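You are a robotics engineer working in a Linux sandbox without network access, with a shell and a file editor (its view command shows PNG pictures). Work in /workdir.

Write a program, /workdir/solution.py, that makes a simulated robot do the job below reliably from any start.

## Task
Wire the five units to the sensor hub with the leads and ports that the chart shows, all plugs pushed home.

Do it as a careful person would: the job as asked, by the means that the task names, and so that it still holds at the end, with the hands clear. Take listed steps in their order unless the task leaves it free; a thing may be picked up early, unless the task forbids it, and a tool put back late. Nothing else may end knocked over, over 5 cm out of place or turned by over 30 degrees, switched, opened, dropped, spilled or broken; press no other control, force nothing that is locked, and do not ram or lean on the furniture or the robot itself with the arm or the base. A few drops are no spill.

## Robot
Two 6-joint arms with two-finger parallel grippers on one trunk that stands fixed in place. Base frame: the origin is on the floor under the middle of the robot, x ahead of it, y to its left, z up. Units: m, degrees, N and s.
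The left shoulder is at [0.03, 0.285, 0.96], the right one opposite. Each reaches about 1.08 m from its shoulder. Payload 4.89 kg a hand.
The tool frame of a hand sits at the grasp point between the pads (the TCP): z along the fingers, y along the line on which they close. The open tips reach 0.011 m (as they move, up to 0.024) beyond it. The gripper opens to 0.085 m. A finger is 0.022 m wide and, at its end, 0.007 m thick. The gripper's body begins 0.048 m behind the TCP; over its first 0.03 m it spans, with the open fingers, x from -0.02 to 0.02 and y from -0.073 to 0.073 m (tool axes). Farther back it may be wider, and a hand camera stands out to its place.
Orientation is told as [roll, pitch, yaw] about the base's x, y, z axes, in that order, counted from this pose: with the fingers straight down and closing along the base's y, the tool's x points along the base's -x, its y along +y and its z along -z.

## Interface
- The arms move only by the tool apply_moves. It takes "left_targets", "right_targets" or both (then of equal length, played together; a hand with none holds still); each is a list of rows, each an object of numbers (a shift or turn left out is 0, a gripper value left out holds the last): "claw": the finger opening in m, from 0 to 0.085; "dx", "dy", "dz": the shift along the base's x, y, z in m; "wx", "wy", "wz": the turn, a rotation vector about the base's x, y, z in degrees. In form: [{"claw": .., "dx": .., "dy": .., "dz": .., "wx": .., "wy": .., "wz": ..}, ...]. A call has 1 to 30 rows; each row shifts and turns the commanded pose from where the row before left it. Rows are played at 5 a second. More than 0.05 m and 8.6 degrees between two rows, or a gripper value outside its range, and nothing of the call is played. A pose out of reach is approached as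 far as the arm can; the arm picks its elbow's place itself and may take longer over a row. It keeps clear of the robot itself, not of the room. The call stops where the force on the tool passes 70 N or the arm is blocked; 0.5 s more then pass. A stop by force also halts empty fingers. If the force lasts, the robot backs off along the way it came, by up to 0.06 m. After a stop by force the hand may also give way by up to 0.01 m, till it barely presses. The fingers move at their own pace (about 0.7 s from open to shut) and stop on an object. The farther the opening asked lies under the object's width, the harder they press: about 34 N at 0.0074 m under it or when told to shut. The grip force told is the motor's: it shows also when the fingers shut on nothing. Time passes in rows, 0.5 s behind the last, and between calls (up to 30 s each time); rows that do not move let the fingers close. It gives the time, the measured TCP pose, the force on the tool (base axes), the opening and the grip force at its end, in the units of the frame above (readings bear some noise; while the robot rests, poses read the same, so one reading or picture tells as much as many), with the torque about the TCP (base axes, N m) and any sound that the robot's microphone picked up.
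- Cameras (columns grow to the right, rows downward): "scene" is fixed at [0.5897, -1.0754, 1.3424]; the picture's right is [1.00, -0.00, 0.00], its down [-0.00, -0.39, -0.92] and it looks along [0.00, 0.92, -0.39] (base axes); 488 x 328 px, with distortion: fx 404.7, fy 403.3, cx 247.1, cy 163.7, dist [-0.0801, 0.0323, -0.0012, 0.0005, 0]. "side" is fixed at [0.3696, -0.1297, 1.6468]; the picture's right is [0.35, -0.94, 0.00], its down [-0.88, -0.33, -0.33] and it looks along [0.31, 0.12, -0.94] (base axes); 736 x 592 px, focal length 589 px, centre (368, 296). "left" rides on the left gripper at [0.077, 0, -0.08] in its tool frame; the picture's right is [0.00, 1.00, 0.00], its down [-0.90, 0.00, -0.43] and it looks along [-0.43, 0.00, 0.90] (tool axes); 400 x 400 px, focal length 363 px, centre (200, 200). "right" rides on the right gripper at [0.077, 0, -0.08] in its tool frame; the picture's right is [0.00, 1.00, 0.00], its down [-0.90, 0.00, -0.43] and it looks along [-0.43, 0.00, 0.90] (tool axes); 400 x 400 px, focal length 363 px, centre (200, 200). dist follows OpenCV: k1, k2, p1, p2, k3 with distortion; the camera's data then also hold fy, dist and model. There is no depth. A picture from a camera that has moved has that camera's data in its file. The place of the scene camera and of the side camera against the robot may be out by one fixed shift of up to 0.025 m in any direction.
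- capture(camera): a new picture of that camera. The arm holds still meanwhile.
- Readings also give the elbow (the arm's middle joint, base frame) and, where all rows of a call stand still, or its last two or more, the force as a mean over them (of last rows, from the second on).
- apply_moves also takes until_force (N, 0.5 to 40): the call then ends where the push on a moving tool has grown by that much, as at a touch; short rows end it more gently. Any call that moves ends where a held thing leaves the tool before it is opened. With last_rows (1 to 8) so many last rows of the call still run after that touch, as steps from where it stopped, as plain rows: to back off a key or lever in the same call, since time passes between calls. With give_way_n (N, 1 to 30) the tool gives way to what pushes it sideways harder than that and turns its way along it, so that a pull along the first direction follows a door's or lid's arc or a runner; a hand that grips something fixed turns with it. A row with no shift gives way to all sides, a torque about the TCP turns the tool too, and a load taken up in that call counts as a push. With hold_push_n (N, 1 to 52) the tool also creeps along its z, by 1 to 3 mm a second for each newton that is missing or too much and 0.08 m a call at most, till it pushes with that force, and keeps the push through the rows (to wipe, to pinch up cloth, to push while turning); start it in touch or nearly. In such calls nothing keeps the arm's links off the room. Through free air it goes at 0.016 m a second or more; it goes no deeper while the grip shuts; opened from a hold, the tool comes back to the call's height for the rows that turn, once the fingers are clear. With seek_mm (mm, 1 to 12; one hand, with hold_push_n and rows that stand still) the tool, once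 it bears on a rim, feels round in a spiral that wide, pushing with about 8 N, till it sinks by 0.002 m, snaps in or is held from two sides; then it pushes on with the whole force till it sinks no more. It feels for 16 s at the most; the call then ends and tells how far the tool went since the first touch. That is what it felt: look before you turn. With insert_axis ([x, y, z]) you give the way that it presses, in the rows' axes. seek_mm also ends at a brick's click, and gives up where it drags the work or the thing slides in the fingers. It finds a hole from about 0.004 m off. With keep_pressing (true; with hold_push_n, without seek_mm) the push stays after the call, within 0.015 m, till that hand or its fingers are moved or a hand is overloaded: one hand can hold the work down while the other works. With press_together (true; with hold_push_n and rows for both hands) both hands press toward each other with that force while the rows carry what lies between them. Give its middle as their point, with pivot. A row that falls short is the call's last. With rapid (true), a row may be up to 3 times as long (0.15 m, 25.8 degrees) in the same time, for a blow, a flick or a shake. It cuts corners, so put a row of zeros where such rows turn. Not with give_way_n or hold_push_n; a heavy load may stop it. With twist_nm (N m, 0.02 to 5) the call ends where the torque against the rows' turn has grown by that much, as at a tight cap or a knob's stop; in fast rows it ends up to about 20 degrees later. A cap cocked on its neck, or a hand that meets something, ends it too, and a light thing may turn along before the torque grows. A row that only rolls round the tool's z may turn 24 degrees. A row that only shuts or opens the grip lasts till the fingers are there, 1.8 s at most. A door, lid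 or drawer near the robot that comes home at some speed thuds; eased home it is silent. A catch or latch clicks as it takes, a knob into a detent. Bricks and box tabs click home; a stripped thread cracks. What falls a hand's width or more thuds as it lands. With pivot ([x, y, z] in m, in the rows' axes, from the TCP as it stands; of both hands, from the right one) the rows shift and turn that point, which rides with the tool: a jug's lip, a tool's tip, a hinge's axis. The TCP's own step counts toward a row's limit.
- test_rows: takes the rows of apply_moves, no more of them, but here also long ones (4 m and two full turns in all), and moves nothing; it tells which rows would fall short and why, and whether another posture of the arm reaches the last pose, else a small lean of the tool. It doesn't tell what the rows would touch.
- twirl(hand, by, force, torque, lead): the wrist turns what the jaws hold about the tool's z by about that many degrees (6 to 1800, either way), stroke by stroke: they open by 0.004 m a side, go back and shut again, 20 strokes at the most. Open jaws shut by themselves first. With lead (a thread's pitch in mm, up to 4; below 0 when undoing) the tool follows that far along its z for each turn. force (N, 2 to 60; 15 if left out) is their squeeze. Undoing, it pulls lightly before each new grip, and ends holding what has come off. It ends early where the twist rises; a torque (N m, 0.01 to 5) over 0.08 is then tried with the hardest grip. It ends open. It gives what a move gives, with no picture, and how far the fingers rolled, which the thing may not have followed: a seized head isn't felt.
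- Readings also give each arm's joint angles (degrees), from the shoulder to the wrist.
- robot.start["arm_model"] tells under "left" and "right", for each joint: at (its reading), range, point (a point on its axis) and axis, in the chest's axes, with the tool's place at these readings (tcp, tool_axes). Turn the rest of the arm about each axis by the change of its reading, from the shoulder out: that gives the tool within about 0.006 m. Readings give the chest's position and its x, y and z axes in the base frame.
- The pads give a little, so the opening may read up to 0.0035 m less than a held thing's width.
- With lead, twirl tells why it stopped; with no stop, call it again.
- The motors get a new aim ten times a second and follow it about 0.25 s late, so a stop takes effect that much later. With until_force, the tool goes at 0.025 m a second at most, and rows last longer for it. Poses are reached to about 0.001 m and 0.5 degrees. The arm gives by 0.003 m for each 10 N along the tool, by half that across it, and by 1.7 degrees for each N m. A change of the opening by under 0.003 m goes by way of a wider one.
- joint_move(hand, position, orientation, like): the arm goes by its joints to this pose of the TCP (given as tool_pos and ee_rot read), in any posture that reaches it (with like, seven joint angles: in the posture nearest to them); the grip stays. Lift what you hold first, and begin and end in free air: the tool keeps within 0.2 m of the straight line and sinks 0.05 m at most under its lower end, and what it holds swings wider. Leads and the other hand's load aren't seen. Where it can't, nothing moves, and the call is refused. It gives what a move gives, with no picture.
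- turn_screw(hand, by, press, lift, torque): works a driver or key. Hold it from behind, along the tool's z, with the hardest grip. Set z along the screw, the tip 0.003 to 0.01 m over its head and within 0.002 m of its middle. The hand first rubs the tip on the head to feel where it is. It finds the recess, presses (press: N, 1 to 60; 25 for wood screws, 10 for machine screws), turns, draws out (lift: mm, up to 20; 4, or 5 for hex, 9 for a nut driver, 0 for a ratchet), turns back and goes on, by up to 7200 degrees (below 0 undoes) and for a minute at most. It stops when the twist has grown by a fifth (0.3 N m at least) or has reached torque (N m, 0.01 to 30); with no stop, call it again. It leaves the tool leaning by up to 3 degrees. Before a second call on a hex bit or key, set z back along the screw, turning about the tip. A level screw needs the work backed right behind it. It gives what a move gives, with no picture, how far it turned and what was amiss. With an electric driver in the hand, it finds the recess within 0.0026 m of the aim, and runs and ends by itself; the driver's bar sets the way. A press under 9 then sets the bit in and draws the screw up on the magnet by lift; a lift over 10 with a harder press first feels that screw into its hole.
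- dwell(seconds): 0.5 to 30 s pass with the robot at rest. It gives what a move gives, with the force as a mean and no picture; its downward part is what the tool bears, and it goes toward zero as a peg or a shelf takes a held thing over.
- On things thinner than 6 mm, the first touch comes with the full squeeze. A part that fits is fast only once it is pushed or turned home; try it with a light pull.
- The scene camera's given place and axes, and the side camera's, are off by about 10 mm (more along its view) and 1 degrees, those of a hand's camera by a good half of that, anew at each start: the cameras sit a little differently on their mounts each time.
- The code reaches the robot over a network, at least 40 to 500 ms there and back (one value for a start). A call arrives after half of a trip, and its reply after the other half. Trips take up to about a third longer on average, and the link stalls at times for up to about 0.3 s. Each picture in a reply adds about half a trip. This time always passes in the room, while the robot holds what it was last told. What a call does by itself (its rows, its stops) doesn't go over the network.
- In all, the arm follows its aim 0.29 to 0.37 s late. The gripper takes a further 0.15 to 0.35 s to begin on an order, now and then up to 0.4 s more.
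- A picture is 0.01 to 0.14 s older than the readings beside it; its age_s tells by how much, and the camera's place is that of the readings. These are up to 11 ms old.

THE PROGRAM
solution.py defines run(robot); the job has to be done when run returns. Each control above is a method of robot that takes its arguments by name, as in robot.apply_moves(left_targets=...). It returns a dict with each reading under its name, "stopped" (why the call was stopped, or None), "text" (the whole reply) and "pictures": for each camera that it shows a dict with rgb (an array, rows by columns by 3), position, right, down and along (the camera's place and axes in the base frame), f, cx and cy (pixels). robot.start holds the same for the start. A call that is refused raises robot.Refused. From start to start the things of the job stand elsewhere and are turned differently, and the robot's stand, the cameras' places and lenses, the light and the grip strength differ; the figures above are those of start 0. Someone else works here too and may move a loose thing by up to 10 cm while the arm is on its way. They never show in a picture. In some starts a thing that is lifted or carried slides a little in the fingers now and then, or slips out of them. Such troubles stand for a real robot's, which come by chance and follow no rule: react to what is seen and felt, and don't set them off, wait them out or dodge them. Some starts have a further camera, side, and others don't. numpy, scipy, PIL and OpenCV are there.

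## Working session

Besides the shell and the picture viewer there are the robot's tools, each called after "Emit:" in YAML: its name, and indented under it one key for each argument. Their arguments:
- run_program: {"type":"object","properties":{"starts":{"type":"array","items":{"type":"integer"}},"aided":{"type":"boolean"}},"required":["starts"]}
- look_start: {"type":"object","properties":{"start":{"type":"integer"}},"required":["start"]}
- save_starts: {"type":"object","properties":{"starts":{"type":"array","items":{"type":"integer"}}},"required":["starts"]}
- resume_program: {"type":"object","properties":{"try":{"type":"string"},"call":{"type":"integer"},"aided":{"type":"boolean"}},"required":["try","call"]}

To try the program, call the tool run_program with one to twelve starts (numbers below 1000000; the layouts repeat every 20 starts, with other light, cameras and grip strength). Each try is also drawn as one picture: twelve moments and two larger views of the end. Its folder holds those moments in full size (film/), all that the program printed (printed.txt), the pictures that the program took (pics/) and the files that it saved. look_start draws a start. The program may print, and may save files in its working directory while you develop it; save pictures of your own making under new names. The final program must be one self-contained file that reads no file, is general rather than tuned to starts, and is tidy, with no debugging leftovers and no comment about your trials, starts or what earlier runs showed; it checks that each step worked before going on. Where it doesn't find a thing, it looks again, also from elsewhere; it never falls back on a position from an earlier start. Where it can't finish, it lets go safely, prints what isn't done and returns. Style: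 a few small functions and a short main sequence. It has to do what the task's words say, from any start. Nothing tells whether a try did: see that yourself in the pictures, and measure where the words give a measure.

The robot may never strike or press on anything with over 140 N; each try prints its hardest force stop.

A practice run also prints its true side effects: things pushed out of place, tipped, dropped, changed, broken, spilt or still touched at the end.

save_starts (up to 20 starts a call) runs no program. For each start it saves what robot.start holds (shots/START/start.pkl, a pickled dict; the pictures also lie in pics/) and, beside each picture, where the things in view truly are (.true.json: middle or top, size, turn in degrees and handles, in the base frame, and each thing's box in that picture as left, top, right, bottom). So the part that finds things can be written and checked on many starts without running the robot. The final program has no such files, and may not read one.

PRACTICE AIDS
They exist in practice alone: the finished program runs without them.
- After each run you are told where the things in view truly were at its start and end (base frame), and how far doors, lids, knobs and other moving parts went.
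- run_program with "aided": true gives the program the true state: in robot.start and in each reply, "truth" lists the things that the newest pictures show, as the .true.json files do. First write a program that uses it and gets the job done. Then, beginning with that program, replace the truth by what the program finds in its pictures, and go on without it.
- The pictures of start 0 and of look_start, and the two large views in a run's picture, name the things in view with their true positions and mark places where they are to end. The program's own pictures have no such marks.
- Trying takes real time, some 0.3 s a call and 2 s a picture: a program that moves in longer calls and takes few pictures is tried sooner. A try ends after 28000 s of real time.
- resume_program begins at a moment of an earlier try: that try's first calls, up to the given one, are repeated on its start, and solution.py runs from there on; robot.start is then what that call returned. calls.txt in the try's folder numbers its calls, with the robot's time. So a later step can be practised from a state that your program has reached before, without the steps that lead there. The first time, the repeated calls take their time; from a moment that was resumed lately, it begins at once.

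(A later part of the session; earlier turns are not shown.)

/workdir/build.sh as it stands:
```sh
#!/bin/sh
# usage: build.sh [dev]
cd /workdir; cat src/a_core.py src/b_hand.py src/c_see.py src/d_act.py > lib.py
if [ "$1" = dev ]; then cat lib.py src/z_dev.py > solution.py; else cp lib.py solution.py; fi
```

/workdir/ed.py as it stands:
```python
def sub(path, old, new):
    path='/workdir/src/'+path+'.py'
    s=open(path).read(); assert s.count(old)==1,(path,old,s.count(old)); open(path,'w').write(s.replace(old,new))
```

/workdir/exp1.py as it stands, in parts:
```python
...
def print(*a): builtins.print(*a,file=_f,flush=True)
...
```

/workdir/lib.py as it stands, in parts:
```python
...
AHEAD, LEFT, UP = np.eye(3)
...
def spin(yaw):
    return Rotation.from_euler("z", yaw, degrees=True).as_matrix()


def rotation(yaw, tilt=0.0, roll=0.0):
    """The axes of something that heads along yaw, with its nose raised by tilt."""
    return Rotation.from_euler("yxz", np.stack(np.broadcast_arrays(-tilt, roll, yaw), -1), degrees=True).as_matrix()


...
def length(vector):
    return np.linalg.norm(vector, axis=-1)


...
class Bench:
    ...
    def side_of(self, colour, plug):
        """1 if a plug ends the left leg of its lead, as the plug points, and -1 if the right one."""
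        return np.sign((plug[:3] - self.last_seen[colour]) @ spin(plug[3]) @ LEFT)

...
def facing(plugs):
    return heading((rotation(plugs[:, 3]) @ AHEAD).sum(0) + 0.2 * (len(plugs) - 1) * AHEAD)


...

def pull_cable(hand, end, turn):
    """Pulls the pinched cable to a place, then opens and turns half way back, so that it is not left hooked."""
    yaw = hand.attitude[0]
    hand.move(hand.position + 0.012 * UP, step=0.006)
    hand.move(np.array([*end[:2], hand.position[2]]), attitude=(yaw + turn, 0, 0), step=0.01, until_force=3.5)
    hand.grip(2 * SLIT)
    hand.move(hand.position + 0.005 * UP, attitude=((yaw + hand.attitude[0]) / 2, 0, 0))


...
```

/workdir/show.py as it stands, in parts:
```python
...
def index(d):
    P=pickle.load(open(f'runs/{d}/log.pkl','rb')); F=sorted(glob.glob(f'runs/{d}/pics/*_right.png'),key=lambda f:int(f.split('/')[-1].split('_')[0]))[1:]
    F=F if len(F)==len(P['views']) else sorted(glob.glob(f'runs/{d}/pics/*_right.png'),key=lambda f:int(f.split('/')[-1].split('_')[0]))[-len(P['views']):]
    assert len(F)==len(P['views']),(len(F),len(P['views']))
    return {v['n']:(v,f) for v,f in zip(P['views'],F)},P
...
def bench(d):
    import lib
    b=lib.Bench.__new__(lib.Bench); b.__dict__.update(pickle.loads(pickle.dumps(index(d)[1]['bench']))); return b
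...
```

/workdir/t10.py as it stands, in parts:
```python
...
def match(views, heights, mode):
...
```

View /workdir/v/a.png

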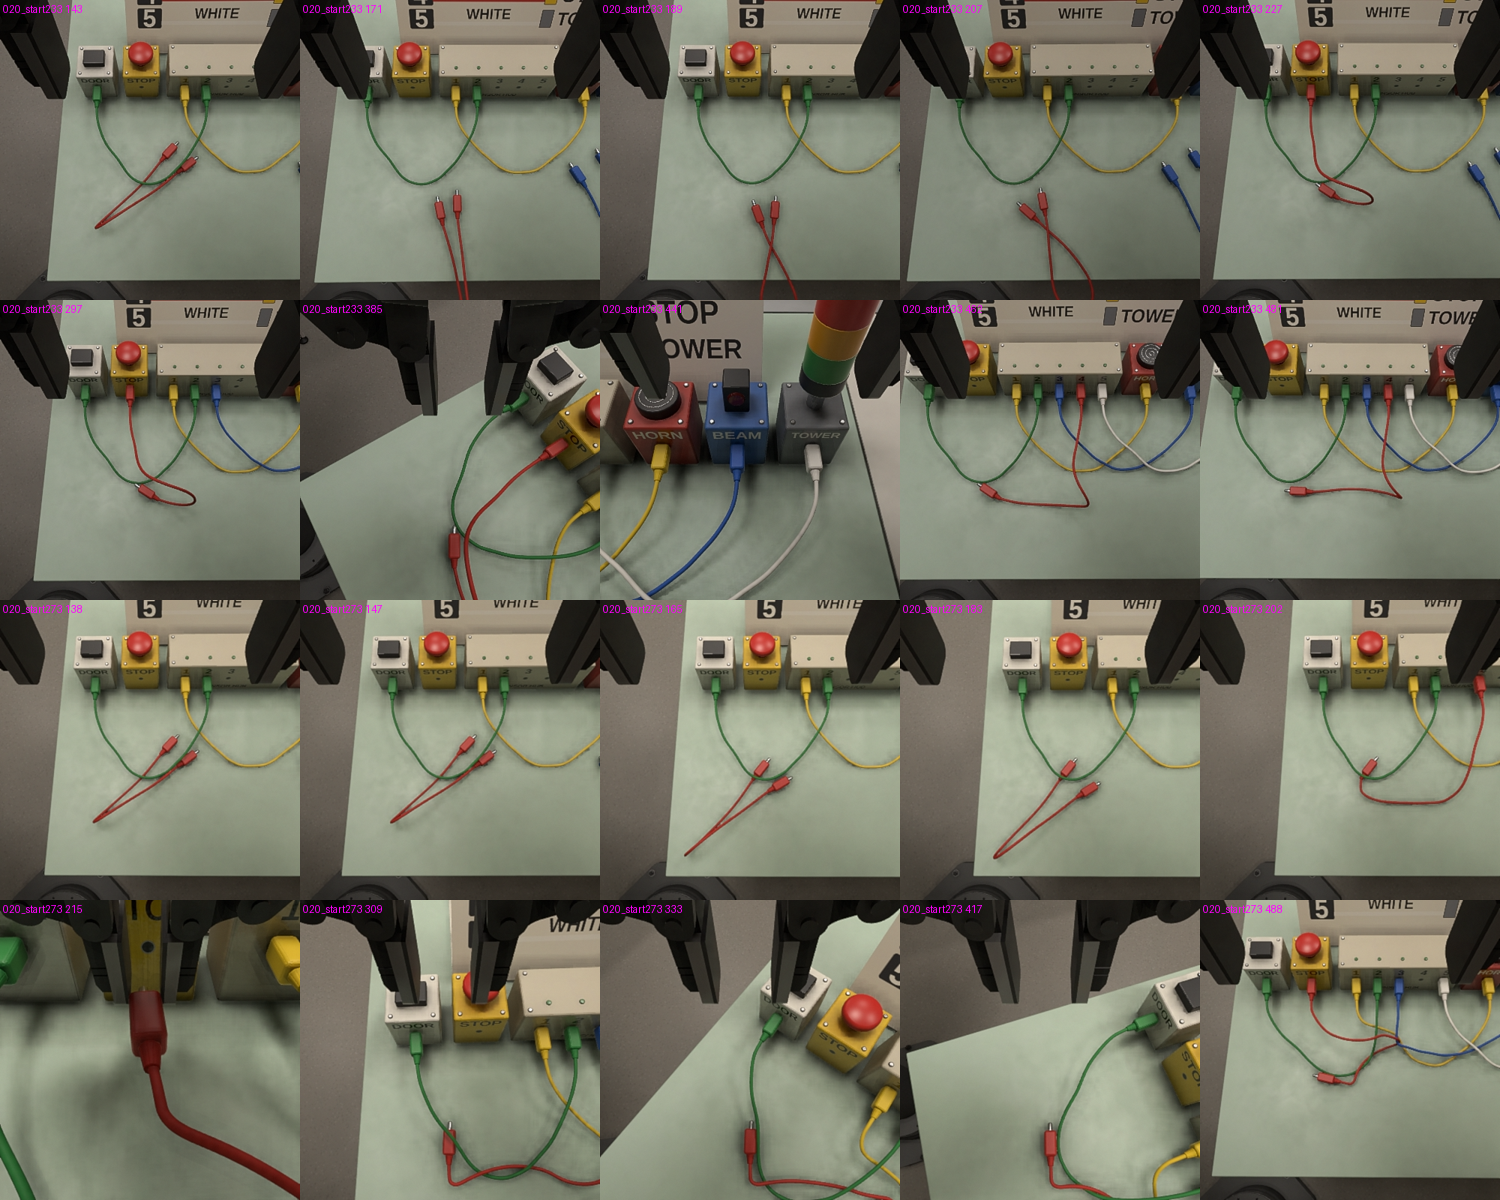

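```bash
cd /workdir && for c in 370 415 476 603; do grep -B3 -A9 "c$c\] connect" runs/020_start232/log.txt | cut -c1-170; echo; done; grep -E "open_place|search B blue" runs/020_start232/log.txt | grep blue | head -12 | cut -c1-260; python3 show.py 020_232:336,354,368,413,474,601,639,695
```

```text
  lying V370 ([-0.202, -0.214, 0.007, 11.6667, 0.0] 0.8599)
  run_up V370 blue [-0.202, -0.214, 0.007, 11.6667, 0.0] = None
  within_grasp B blue [-0.202, -0.214, 0.007, 11.6667, 0.0] = None
  [808s c370] connect B blue [-0.1747, -0.2181, 0.007, 30.0, 0.0] 0.025 8
    [808s c370] take_plug B blue [-0.1747, -0.2181, 0.007, 30.0, 0.0] 0.025
      mv c372 to [-0.1618, -0.2107, 0.08] err [-0.6  0.   0.3] att [30.3 15.3  0.3] F [1.1 0.4 0.9] op 0.0231  
      still_there V373 blue [-0.1747, -0.2181, 0.007, 30.0, 0.0] = True
      mv c374 to [-0.1618, -0.2107, 0.03] err [-0.5 -0.5 -1.2] att [29.8 14.9  0. ] F [ 0.2 -1.1  0. ] op 0.0231  
      mv c375 to [-0.1835, -0.2232, 0.03] err [0.3 1.  0.2] att [29.7 14.9  0. ] F [0.1 0.8 0.1] op 0.0231  
      grip c376 0.0065 -> 0.0192 34.9 F [-0.3 -0.6  1. ]  
      grip c377 0.023 -> 0.0226 0.0 F [-0.1  1.3 -0.1]  
      mv c378 to [-0.183, -0.2221, 0.0996] err [ 0.1 -1.8  0.3] att [29.8 14.9  0.1] F [-0.4  0.1  0.2] op 0.0226  
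    = None

  lying V415 ([-0.2135, -0.26, 0.007, 50.6667, 0.0] 0.8344)
  run_up V415 blue [-0.2135, -0.26, 0.007, 50.6667, 0.0] = None
  within_grasp B blue [-0.2135, -0.26, 0.007, 50.6667, 0.0] = None
  [906s c415] connect B blue [-0.1873, -0.2398, 0.007, 62.3333, 0.0] 0.02 8
    [906s c415] take_plug B blue [-0.1873, -0.2398, 0.007, 62.3333, 0.0] 0.02
      mv c417 to [-0.1827, -0.231, 0.08] err [-0.   1.  -0.9] att [62.3 15.3  0. ] F [-0.6  0.1  1. ] op 0.0229  
      still_there V418 blue [-0.1873, -0.2398, 0.007, 62.3333, 0.0] = True
      mv c420 to [-0.1827, -0.231, 0.03] err [ 0.3 -1.6  1.3] att [62.4 14.8  0.1] F [-0.5  0.2  0.8] op 0.0229  
      mv c421 to [-0.192, -0.2487, 0.03] err [-0.4  0.2 -0.5] att [62.4 14.8  0.1] F [0.3 0.6 0.8] op 0.0229  
      grip c422 0.0065 -> 0.0191 34.8 F [0.1 0.1 0.1]  
      grip c423 0.023 -> 0.023 0.0 F [-0.3  0.6  0. ]  
      mv c424 to [-0.1924, -0.2485, 0.0996] err [-0.6 -0.4  0.7] att [62.4 14.8  0.1] F [ 0.1  0.5 -0.3] op 0.023  
    = None

  lying V476 ([-0.1884, -0.2561, 0.007, 53.0, 0.0] 0.8481)
  run_up V476 blue [-0.1884, -0.2561, 0.007, 53.0, 0.0] = None
  within_grasp B blue [-0.1884, -0.2561, 0.007, 53.0, 0.0] = None
  [1036s c476] connect B blue [-0.1645, -0.2378, 0.007, 67.0, 0.0] 0.02 8
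    [1036s c476] take_plug B blue [-0.1645, -0.2378, 0.007, 67.0, 0.0] 0.02
      mv c478 to [-0.1606, -0.2287, 0.08] err [ 0.4  0.7 -0.5] att [67. 15.  0.] F [ 0.5  0.2 -0.7] op 0.0234  
      still_there V479 blue [-0.1645, -0.2378, 0.007, 67.0, 0.0] = True
      mv c480 to [-0.1606, -0.2287, 0.03] err [-0.6 -0.6 -0.3] att [67. 15.  0.] F [ 0.  -0.1  0.2] op 0.0234  
      mv c481 to [-0.1684, -0.2471, 0.03] err [ 0.  -0.1  0.2] att [66.9 15.   0. ] F [-0.5  0.5  0.3] op 0.0234  
      grip c482 0.0065 -> 0.0197 34.8 F [-0.1 -0.3  1.6]  
      grip c483 0.023 -> 0.023 0.1 F [ 0.1 -0.6  0. ]  
      mv c484 to [-0.1683, -0.2473, 0.1006] err [ 0.5 -0.8  0.1] att [67. 15.  0.] F [-0.4  0.2  0. ] op 0.023  
    = None

  lying V603 ([-0.1762, -0.2716, 0.007, 34.6667, 0.0] 0.5833)
  run_up V603 blue [-0.1762, -0.2716, 0.007, 34.6667, 0.0] = None
  within_grasp B blue [-0.176, -0.2709, 0.007, 34.6667, 0.0] = None
  [1301s c603] connect B blue [-0.1422, -0.2413, 0.007, 50.6667, 0.0] 0.01 8
    [1301s c603] take_plug B blue [-0.1422, -0.2413, 0.007, 50.6667, 0.0] 0.01
      mv c605 to [-0.1423, -0.2413, 0.08] err [-0.8  1.   0.2] att [50.7 14.8  0.2] F [ 0.  -0.1 -0.7] op 0.0229  
      still_there V606 blue [-0.1422, -0.2413, 0.007, 50.6667, 0.0] = True
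      mv c607 to [-0.1423, -0.2413, 0.03] err [ 0.6  0.1 -0.6] att [50.7 14.8  0.2] F [ 0.4 -0.1 -0.3] op 0.0229  
      mv c608 to [-0.1486, -0.2491, 0.03] err [-0. -0. -1.] att [50.7 14.9 -0.3] F [ 0.  -0.3 -0.1] op 0.0229  
      grip c609 0.0065 -> 0.0196 34.8 F [-0.1  0.3  0.2]  
      grip c610 0.023 -> 0.024 2.1 F [ 0.8 -0.2  0.9]  
      mv c611 to [-0.1486, -0.2493, 0.0995] err [ 0.6 -0.4  0.9] att [50.7 15.2 -0.3] F [-1.6 -0.5 -0.2] op 0.0227  
    = None

  search B blue = (V311 [[-0.092, -0.155, 0.007, -2.3333, 0.0], [-0.097, -0.1905, 0.007, 2.3333, 0.0]])
  open_place B V311 blue [[-0.092, -0.155, 0.007, -2.3333, 0.0], [-0.097, -0.1905, 0.007, 2.3333, 0.0]] [] = ([-0.2, -0.1927, 0.007] 10)
  search B blue = (V330 [[-0.1877, -0.173, 0.007, 27.6667, 0.0], [-0.182, -0.1494, 0.007, 18.3333, 0.0]])
  open_place B V330 blue [[-0.182, -0.1494, 0.007, 18.3333, 0.0]] [[-0.1877, -0.173, 0.007, 27.6667, 0.0]] = ([-0.21, -0.2194, 0.007] 21.67)
  search B blue = (V348 [[-0.2102, -0.2241, 0.007, 27.6667, 0.0], [-0.1801, -0.2175, 0.007, 41.6667, 0.0]])
  open_place B V348 blue [[-0.2102, -0.2241, 0.007, 27.6667, 0.0]] [[-0.1801, -0.2175, 0.007, 41.6667, 0.0]] = ([-0.21, -0.1941, 0.007] -7.667)
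  search B blue = (V366 [[-0.202, -0.214, 0.007, 11.6667, 0.0], [-0.1747, -0.2181, 0.007, 30.0, 0.0]])
  search B blue = (V380 [[-0.208, -0.2245, 0.007, 18.6667, 0.0], [-0.1754, -0.2211, 0.007, 30.0, 0.0]])
  search B blue = (V382 [[-0.1756, -0.2212, 0.007, 30.0, 0.0], [-0.2085, -0.2243, 0.007, 18.3333, 0.0]])
  search B blue = (V388 [[-0.1754, -0.2211, 0.007, 30.0, 0.0], [-0.2085, -0.2243, 0.007, 18.3333, 0.0]])
  open_place B V388 blue [[-0.1754, -0.2211, 0.007, 30.0, 0.0]] [[-0.2085, -0.2243, 0.007, 18.3333, 0.0]] = ([-0.2, -0.2611, 0.007] 10)
  search B blue = (V390 [[-0.1754, -0.2211, 0.007, 30.0, 0.0], [-0.2078, -0.2245, 0.007, 18.3333, 0.0]])
```

View /workdir/v/a.png

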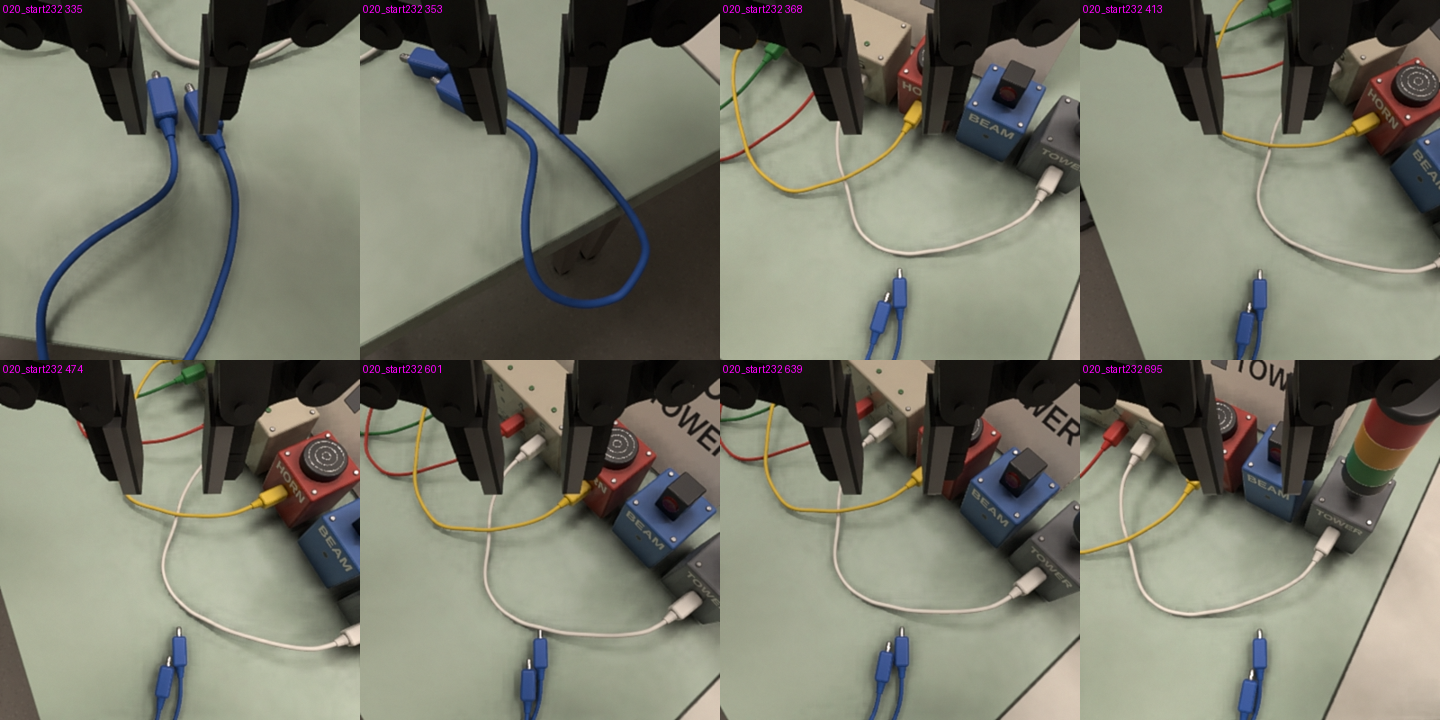

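```bash
cd /workdir && cat > t27.py <<'E'
import glob,re,numpy as np,lib
from lib import *
def leftness(plugs): return (plugs[:, :3] - 0.07 * rotation(plugs[:, 3]) @ AHEAD) @ spin(facing(plugs)) @ LEFT
for f in sorted(glob.glob('runs/0[12][09]_*/log.txt')):
    if '010' in f: continue
    L=open(f).read().split('\n')
    for i,l in enumerate(L):
        m=re.match(r'\s*open_place B V(\d+) (\w+) (\[\[.*?\]\]) (\[\[.*?\]\]) = \((\[.*\]) (.*)\)',l)
        if not m: continue
        p,s,g=map(lambda x:np.array(eval(x)),m.groups()[2:5])
        new=np.sign(leftness(np.r_[p,s])@[1,-1]); old=np.sign((g-s[0,:3])@spin(p[0,3])@LEFT)
        nxt=next(x for x in L[i:] if 'search B' in x); took=any('pull_cable' in x for x in L[i:L.index(nxt,i)])
        q=np.array(eval(nxt[nxt.index('[['):-1])) if '[[' in nxt else []
        print(f[5:17],m[1],m[2],'gap %.0f'%(1000*length(p[0,:2]-s[0,:2])),'dl %.0f'%(1000*leftness(np.r_[p,s])@[1,-1]),'SAME' if old==new else 'DIFF', 'pulled' if took else '-', 'after %.0f'%(1000*length(q[0,:2]-q[1,:2])) if len(q)==2 else '?')
E
python3 t27.py | grep -v 019_start213
```

```text
019_start101 168 green gap 116 dl -81 SAME - after 116
019_start101 170 green gap 116 dl -81 SAME - after 116
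019_start120 231 yellow gap 81 dl 60 SAME pulled after 60
019_start127 184 red gap 125 dl 81 SAME pulled after 99
019_start127 204 red gap 99 dl -63 SAME pulled after 71
019_start132 71 green gap 62 dl -62 SAME pulled after 43
019_start132 326 blue gap 32 dl 32 DIFF pulled after 49
019_start132 344 blue gap 49 dl 6 DIFF pulled after 62
019_start138 100 red gap 83 dl -80 SAME pulled after 41
019_start169 118 yellow gap 74 dl 74 SAME - after 75
019_start169 120 yellow gap 75 dl 72 SAME - after 74
019_start173 400 green gap 65 dl 36 SAME pulled after 125
019_start193 182 red gap 33 dl 18 SAME pulled after 70
020_start220 231 yellow gap 77 dl 56 SAME pulled after 75
020_start220 250 yellow gap 75 dl 51 SAME pulled after 52
020_start232 74 green gap 62 dl -62 SAME pulled after 44
020_start232 330 blue gap 24 dl 31 DIFF pulled after 31
020_start232 348 blue gap 31 dl 27 SAME pulled after 28
020_start232 388 blue gap 33 dl -24 SAME - after 33
020_start232 390 blue gap 33 dl 23 DIFF pulled after 33
020_start232 409 blue gap 33 dl -22 SAME - after 33
020_start232 434 blue gap 33 dl 22 DIFF pulled after 31
020_start232 452 blue gap 31 dl -17 SAME - after 30
020_start232 454 blue gap 30 dl 17 DIFF pulled after 30
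020_start232 494 blue gap 33 dl -16 SAME - after 33
020_start232 496 blue gap 33 dl 20 DIFF pulled after 31
020_start232 530 blue gap 30 dl -17 SAME - after 31
020_start232 532 blue gap 31 dl 14 DIFF pulled after 31
020_start232 551 blue gap 31 dl -23 SAME - after 31
020_start232 561 blue gap 30 dl 23 DIFF pulled after 30
020_start232 579 blue gap 30 dl -9 SAME - after 31
020_start232 581 blue gap 31 dl 9 DIFF pulled after 45
020_start232 615 blue gap 30 dl -20 SAME - after 31
020_start232 617 blue gap 31 dl 20 DIFF pulled after 21
020_start232 635 blue gap 21 dl -27 SAME - after 21
020_start232 653 blue gap 30 dl 19 DIFF pulled after 30
020_start232 673 blue gap 30 dl -24 SAME - after 30
020_start232 675 blue gap 30 dl 24 DIFF pulled after 55
020_start233 171 red gap 30 dl 15 SAME pulled after 29
020_start233 189 red gap 29 dl 5 DIFF pulled after 30
020_start249 130 yellow gap 78 dl 76 SAME - after 78
020_start249 132 yellow gap 78 dl 75 SAME - after 78
020_start253 169 red gap 32 dl 17 SAME pulled ?
020_start273 147 red gap 39 dl -25 SAME pulled after 40
020_start273 165 red gap 40 dl -14 SAME pulled after 48
```

```bash
cd /workdir && python3 - <<'E'
from ed import sub
sub('d_act','''def open_place(bench''','''def leftness(plugs):
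    """How far to the left the leg behind each of a lead's two plugs runs."""
    return (plugs[:, :3] - 0.07 * rotation(plugs[:, 3]) @ AHEAD) @ spin(facing(plugs)) @ LEFT


def open_place(bench''')
sub('d_act','''outward = bench.side_of(colour, plugs[0]) * spin(plugs[0, 3]) @ LEFT''','''outward = np.sign(leftness(np.r_[plugs, staying]) @ [1, -1]) * spin(plugs[0, 3]) @ LEFT''')
sub('d_act','''    behind = plugs[:, :3] - 0.07 * rotation(plugs[:, 3]) @ AHEAD
    plugs = plugs[np.argsort(-behind @ spin(facing(plugs)) @ LEFT)]
''','''    plugs = plugs[np.argsort(-leftness(plugs))]
''')
sub('d_act','''while len(turns) < 24 and any(turns.count(colour) < 10 for''','''while len(turns) < 30 and any(turns.count(colour) < 14 for''')
E
./build.sh dev; cat t9.py; python3 t9.py 020_232:330/blue/01235679/1 020_232:348/blue/01235679/2 020_232:348/blue/01235679/1 020_232:409/blue/01235679/2 020_232:409/blue/01235679/1 020_233:189/red/0237/1 020_233:189/red/0237/2 020_249:130/yellow/03/1
```

```text
import show,lib,numpy as np,sys,cv2
from lib import *
ims=[];L=[]
for a in sys.argv[1:]:
    spec,c,filled,npin=(a+'/0').split('/')[:4]; (d,n),=show.parse([spec]); v=show.view(d,n); b=show.bench(d); b.filled=set(map(int,filled)); b.pinched={k:[np.ones(3)]*int(npin) for k in COLOURS}
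    P=show.index(d)[1]; h=Hand.__new__(Hand); h.origin,h.yaw=P['origin'],P['yaw']; b.hand=h; b.look_down=lambda *a:v; got={}
    lib.take_cable=lambda b,c,g,y: got.update(grip=g) or True; lib.pull_cable=lambda h,e,t: got.update(end=e,turn=t); lib.let_go=lambda h:None
    plugs=b.loose_plugs(v,c); b.locate([v],c)
    drag_clear(b,v,c,plugs)
    im=cv2.resize(v.rgb,(800,800),interpolation=cv2.INTER_CUBIC); px=lambda p:tuple(int(x) for x in v.project(p[:3])*2)
    if got: cv2.arrowedLine(im,px(got['grip']),px(got['end']),(0,255,255),2); cv2.circle(im,px(b.last_seen[c]),6,(255,0,255),2)
    ims.append(cv2.getRectSubPix(im,(600,600),(400.,330.))); L.append(f'{d} {n} {c} {len(plugs)} turn {got.get("turn",0):.0f} op {got.get("grip",[0]*5)[4]}')
show.sheet(ims,L,cols=4,size=340)
```

View /workdir/v/a.png

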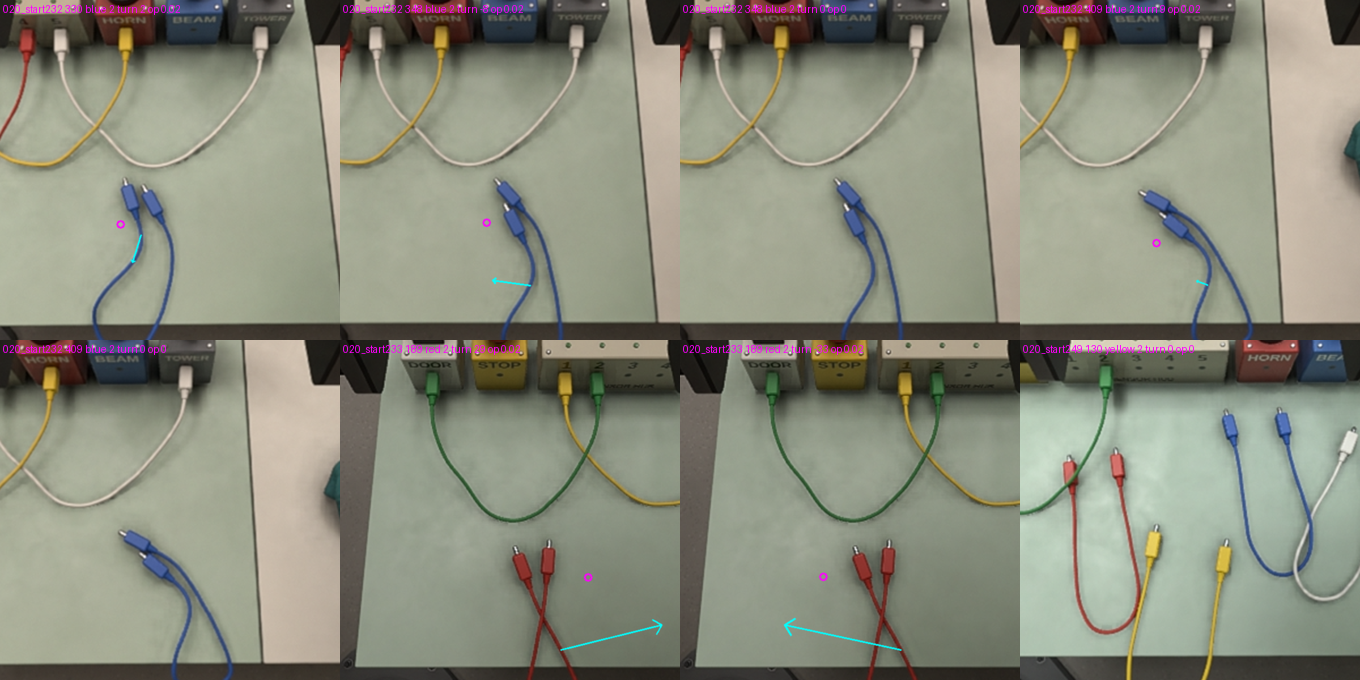

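```bash
cd /workdir && cp -r src src_021
```

```text
(no output)
```

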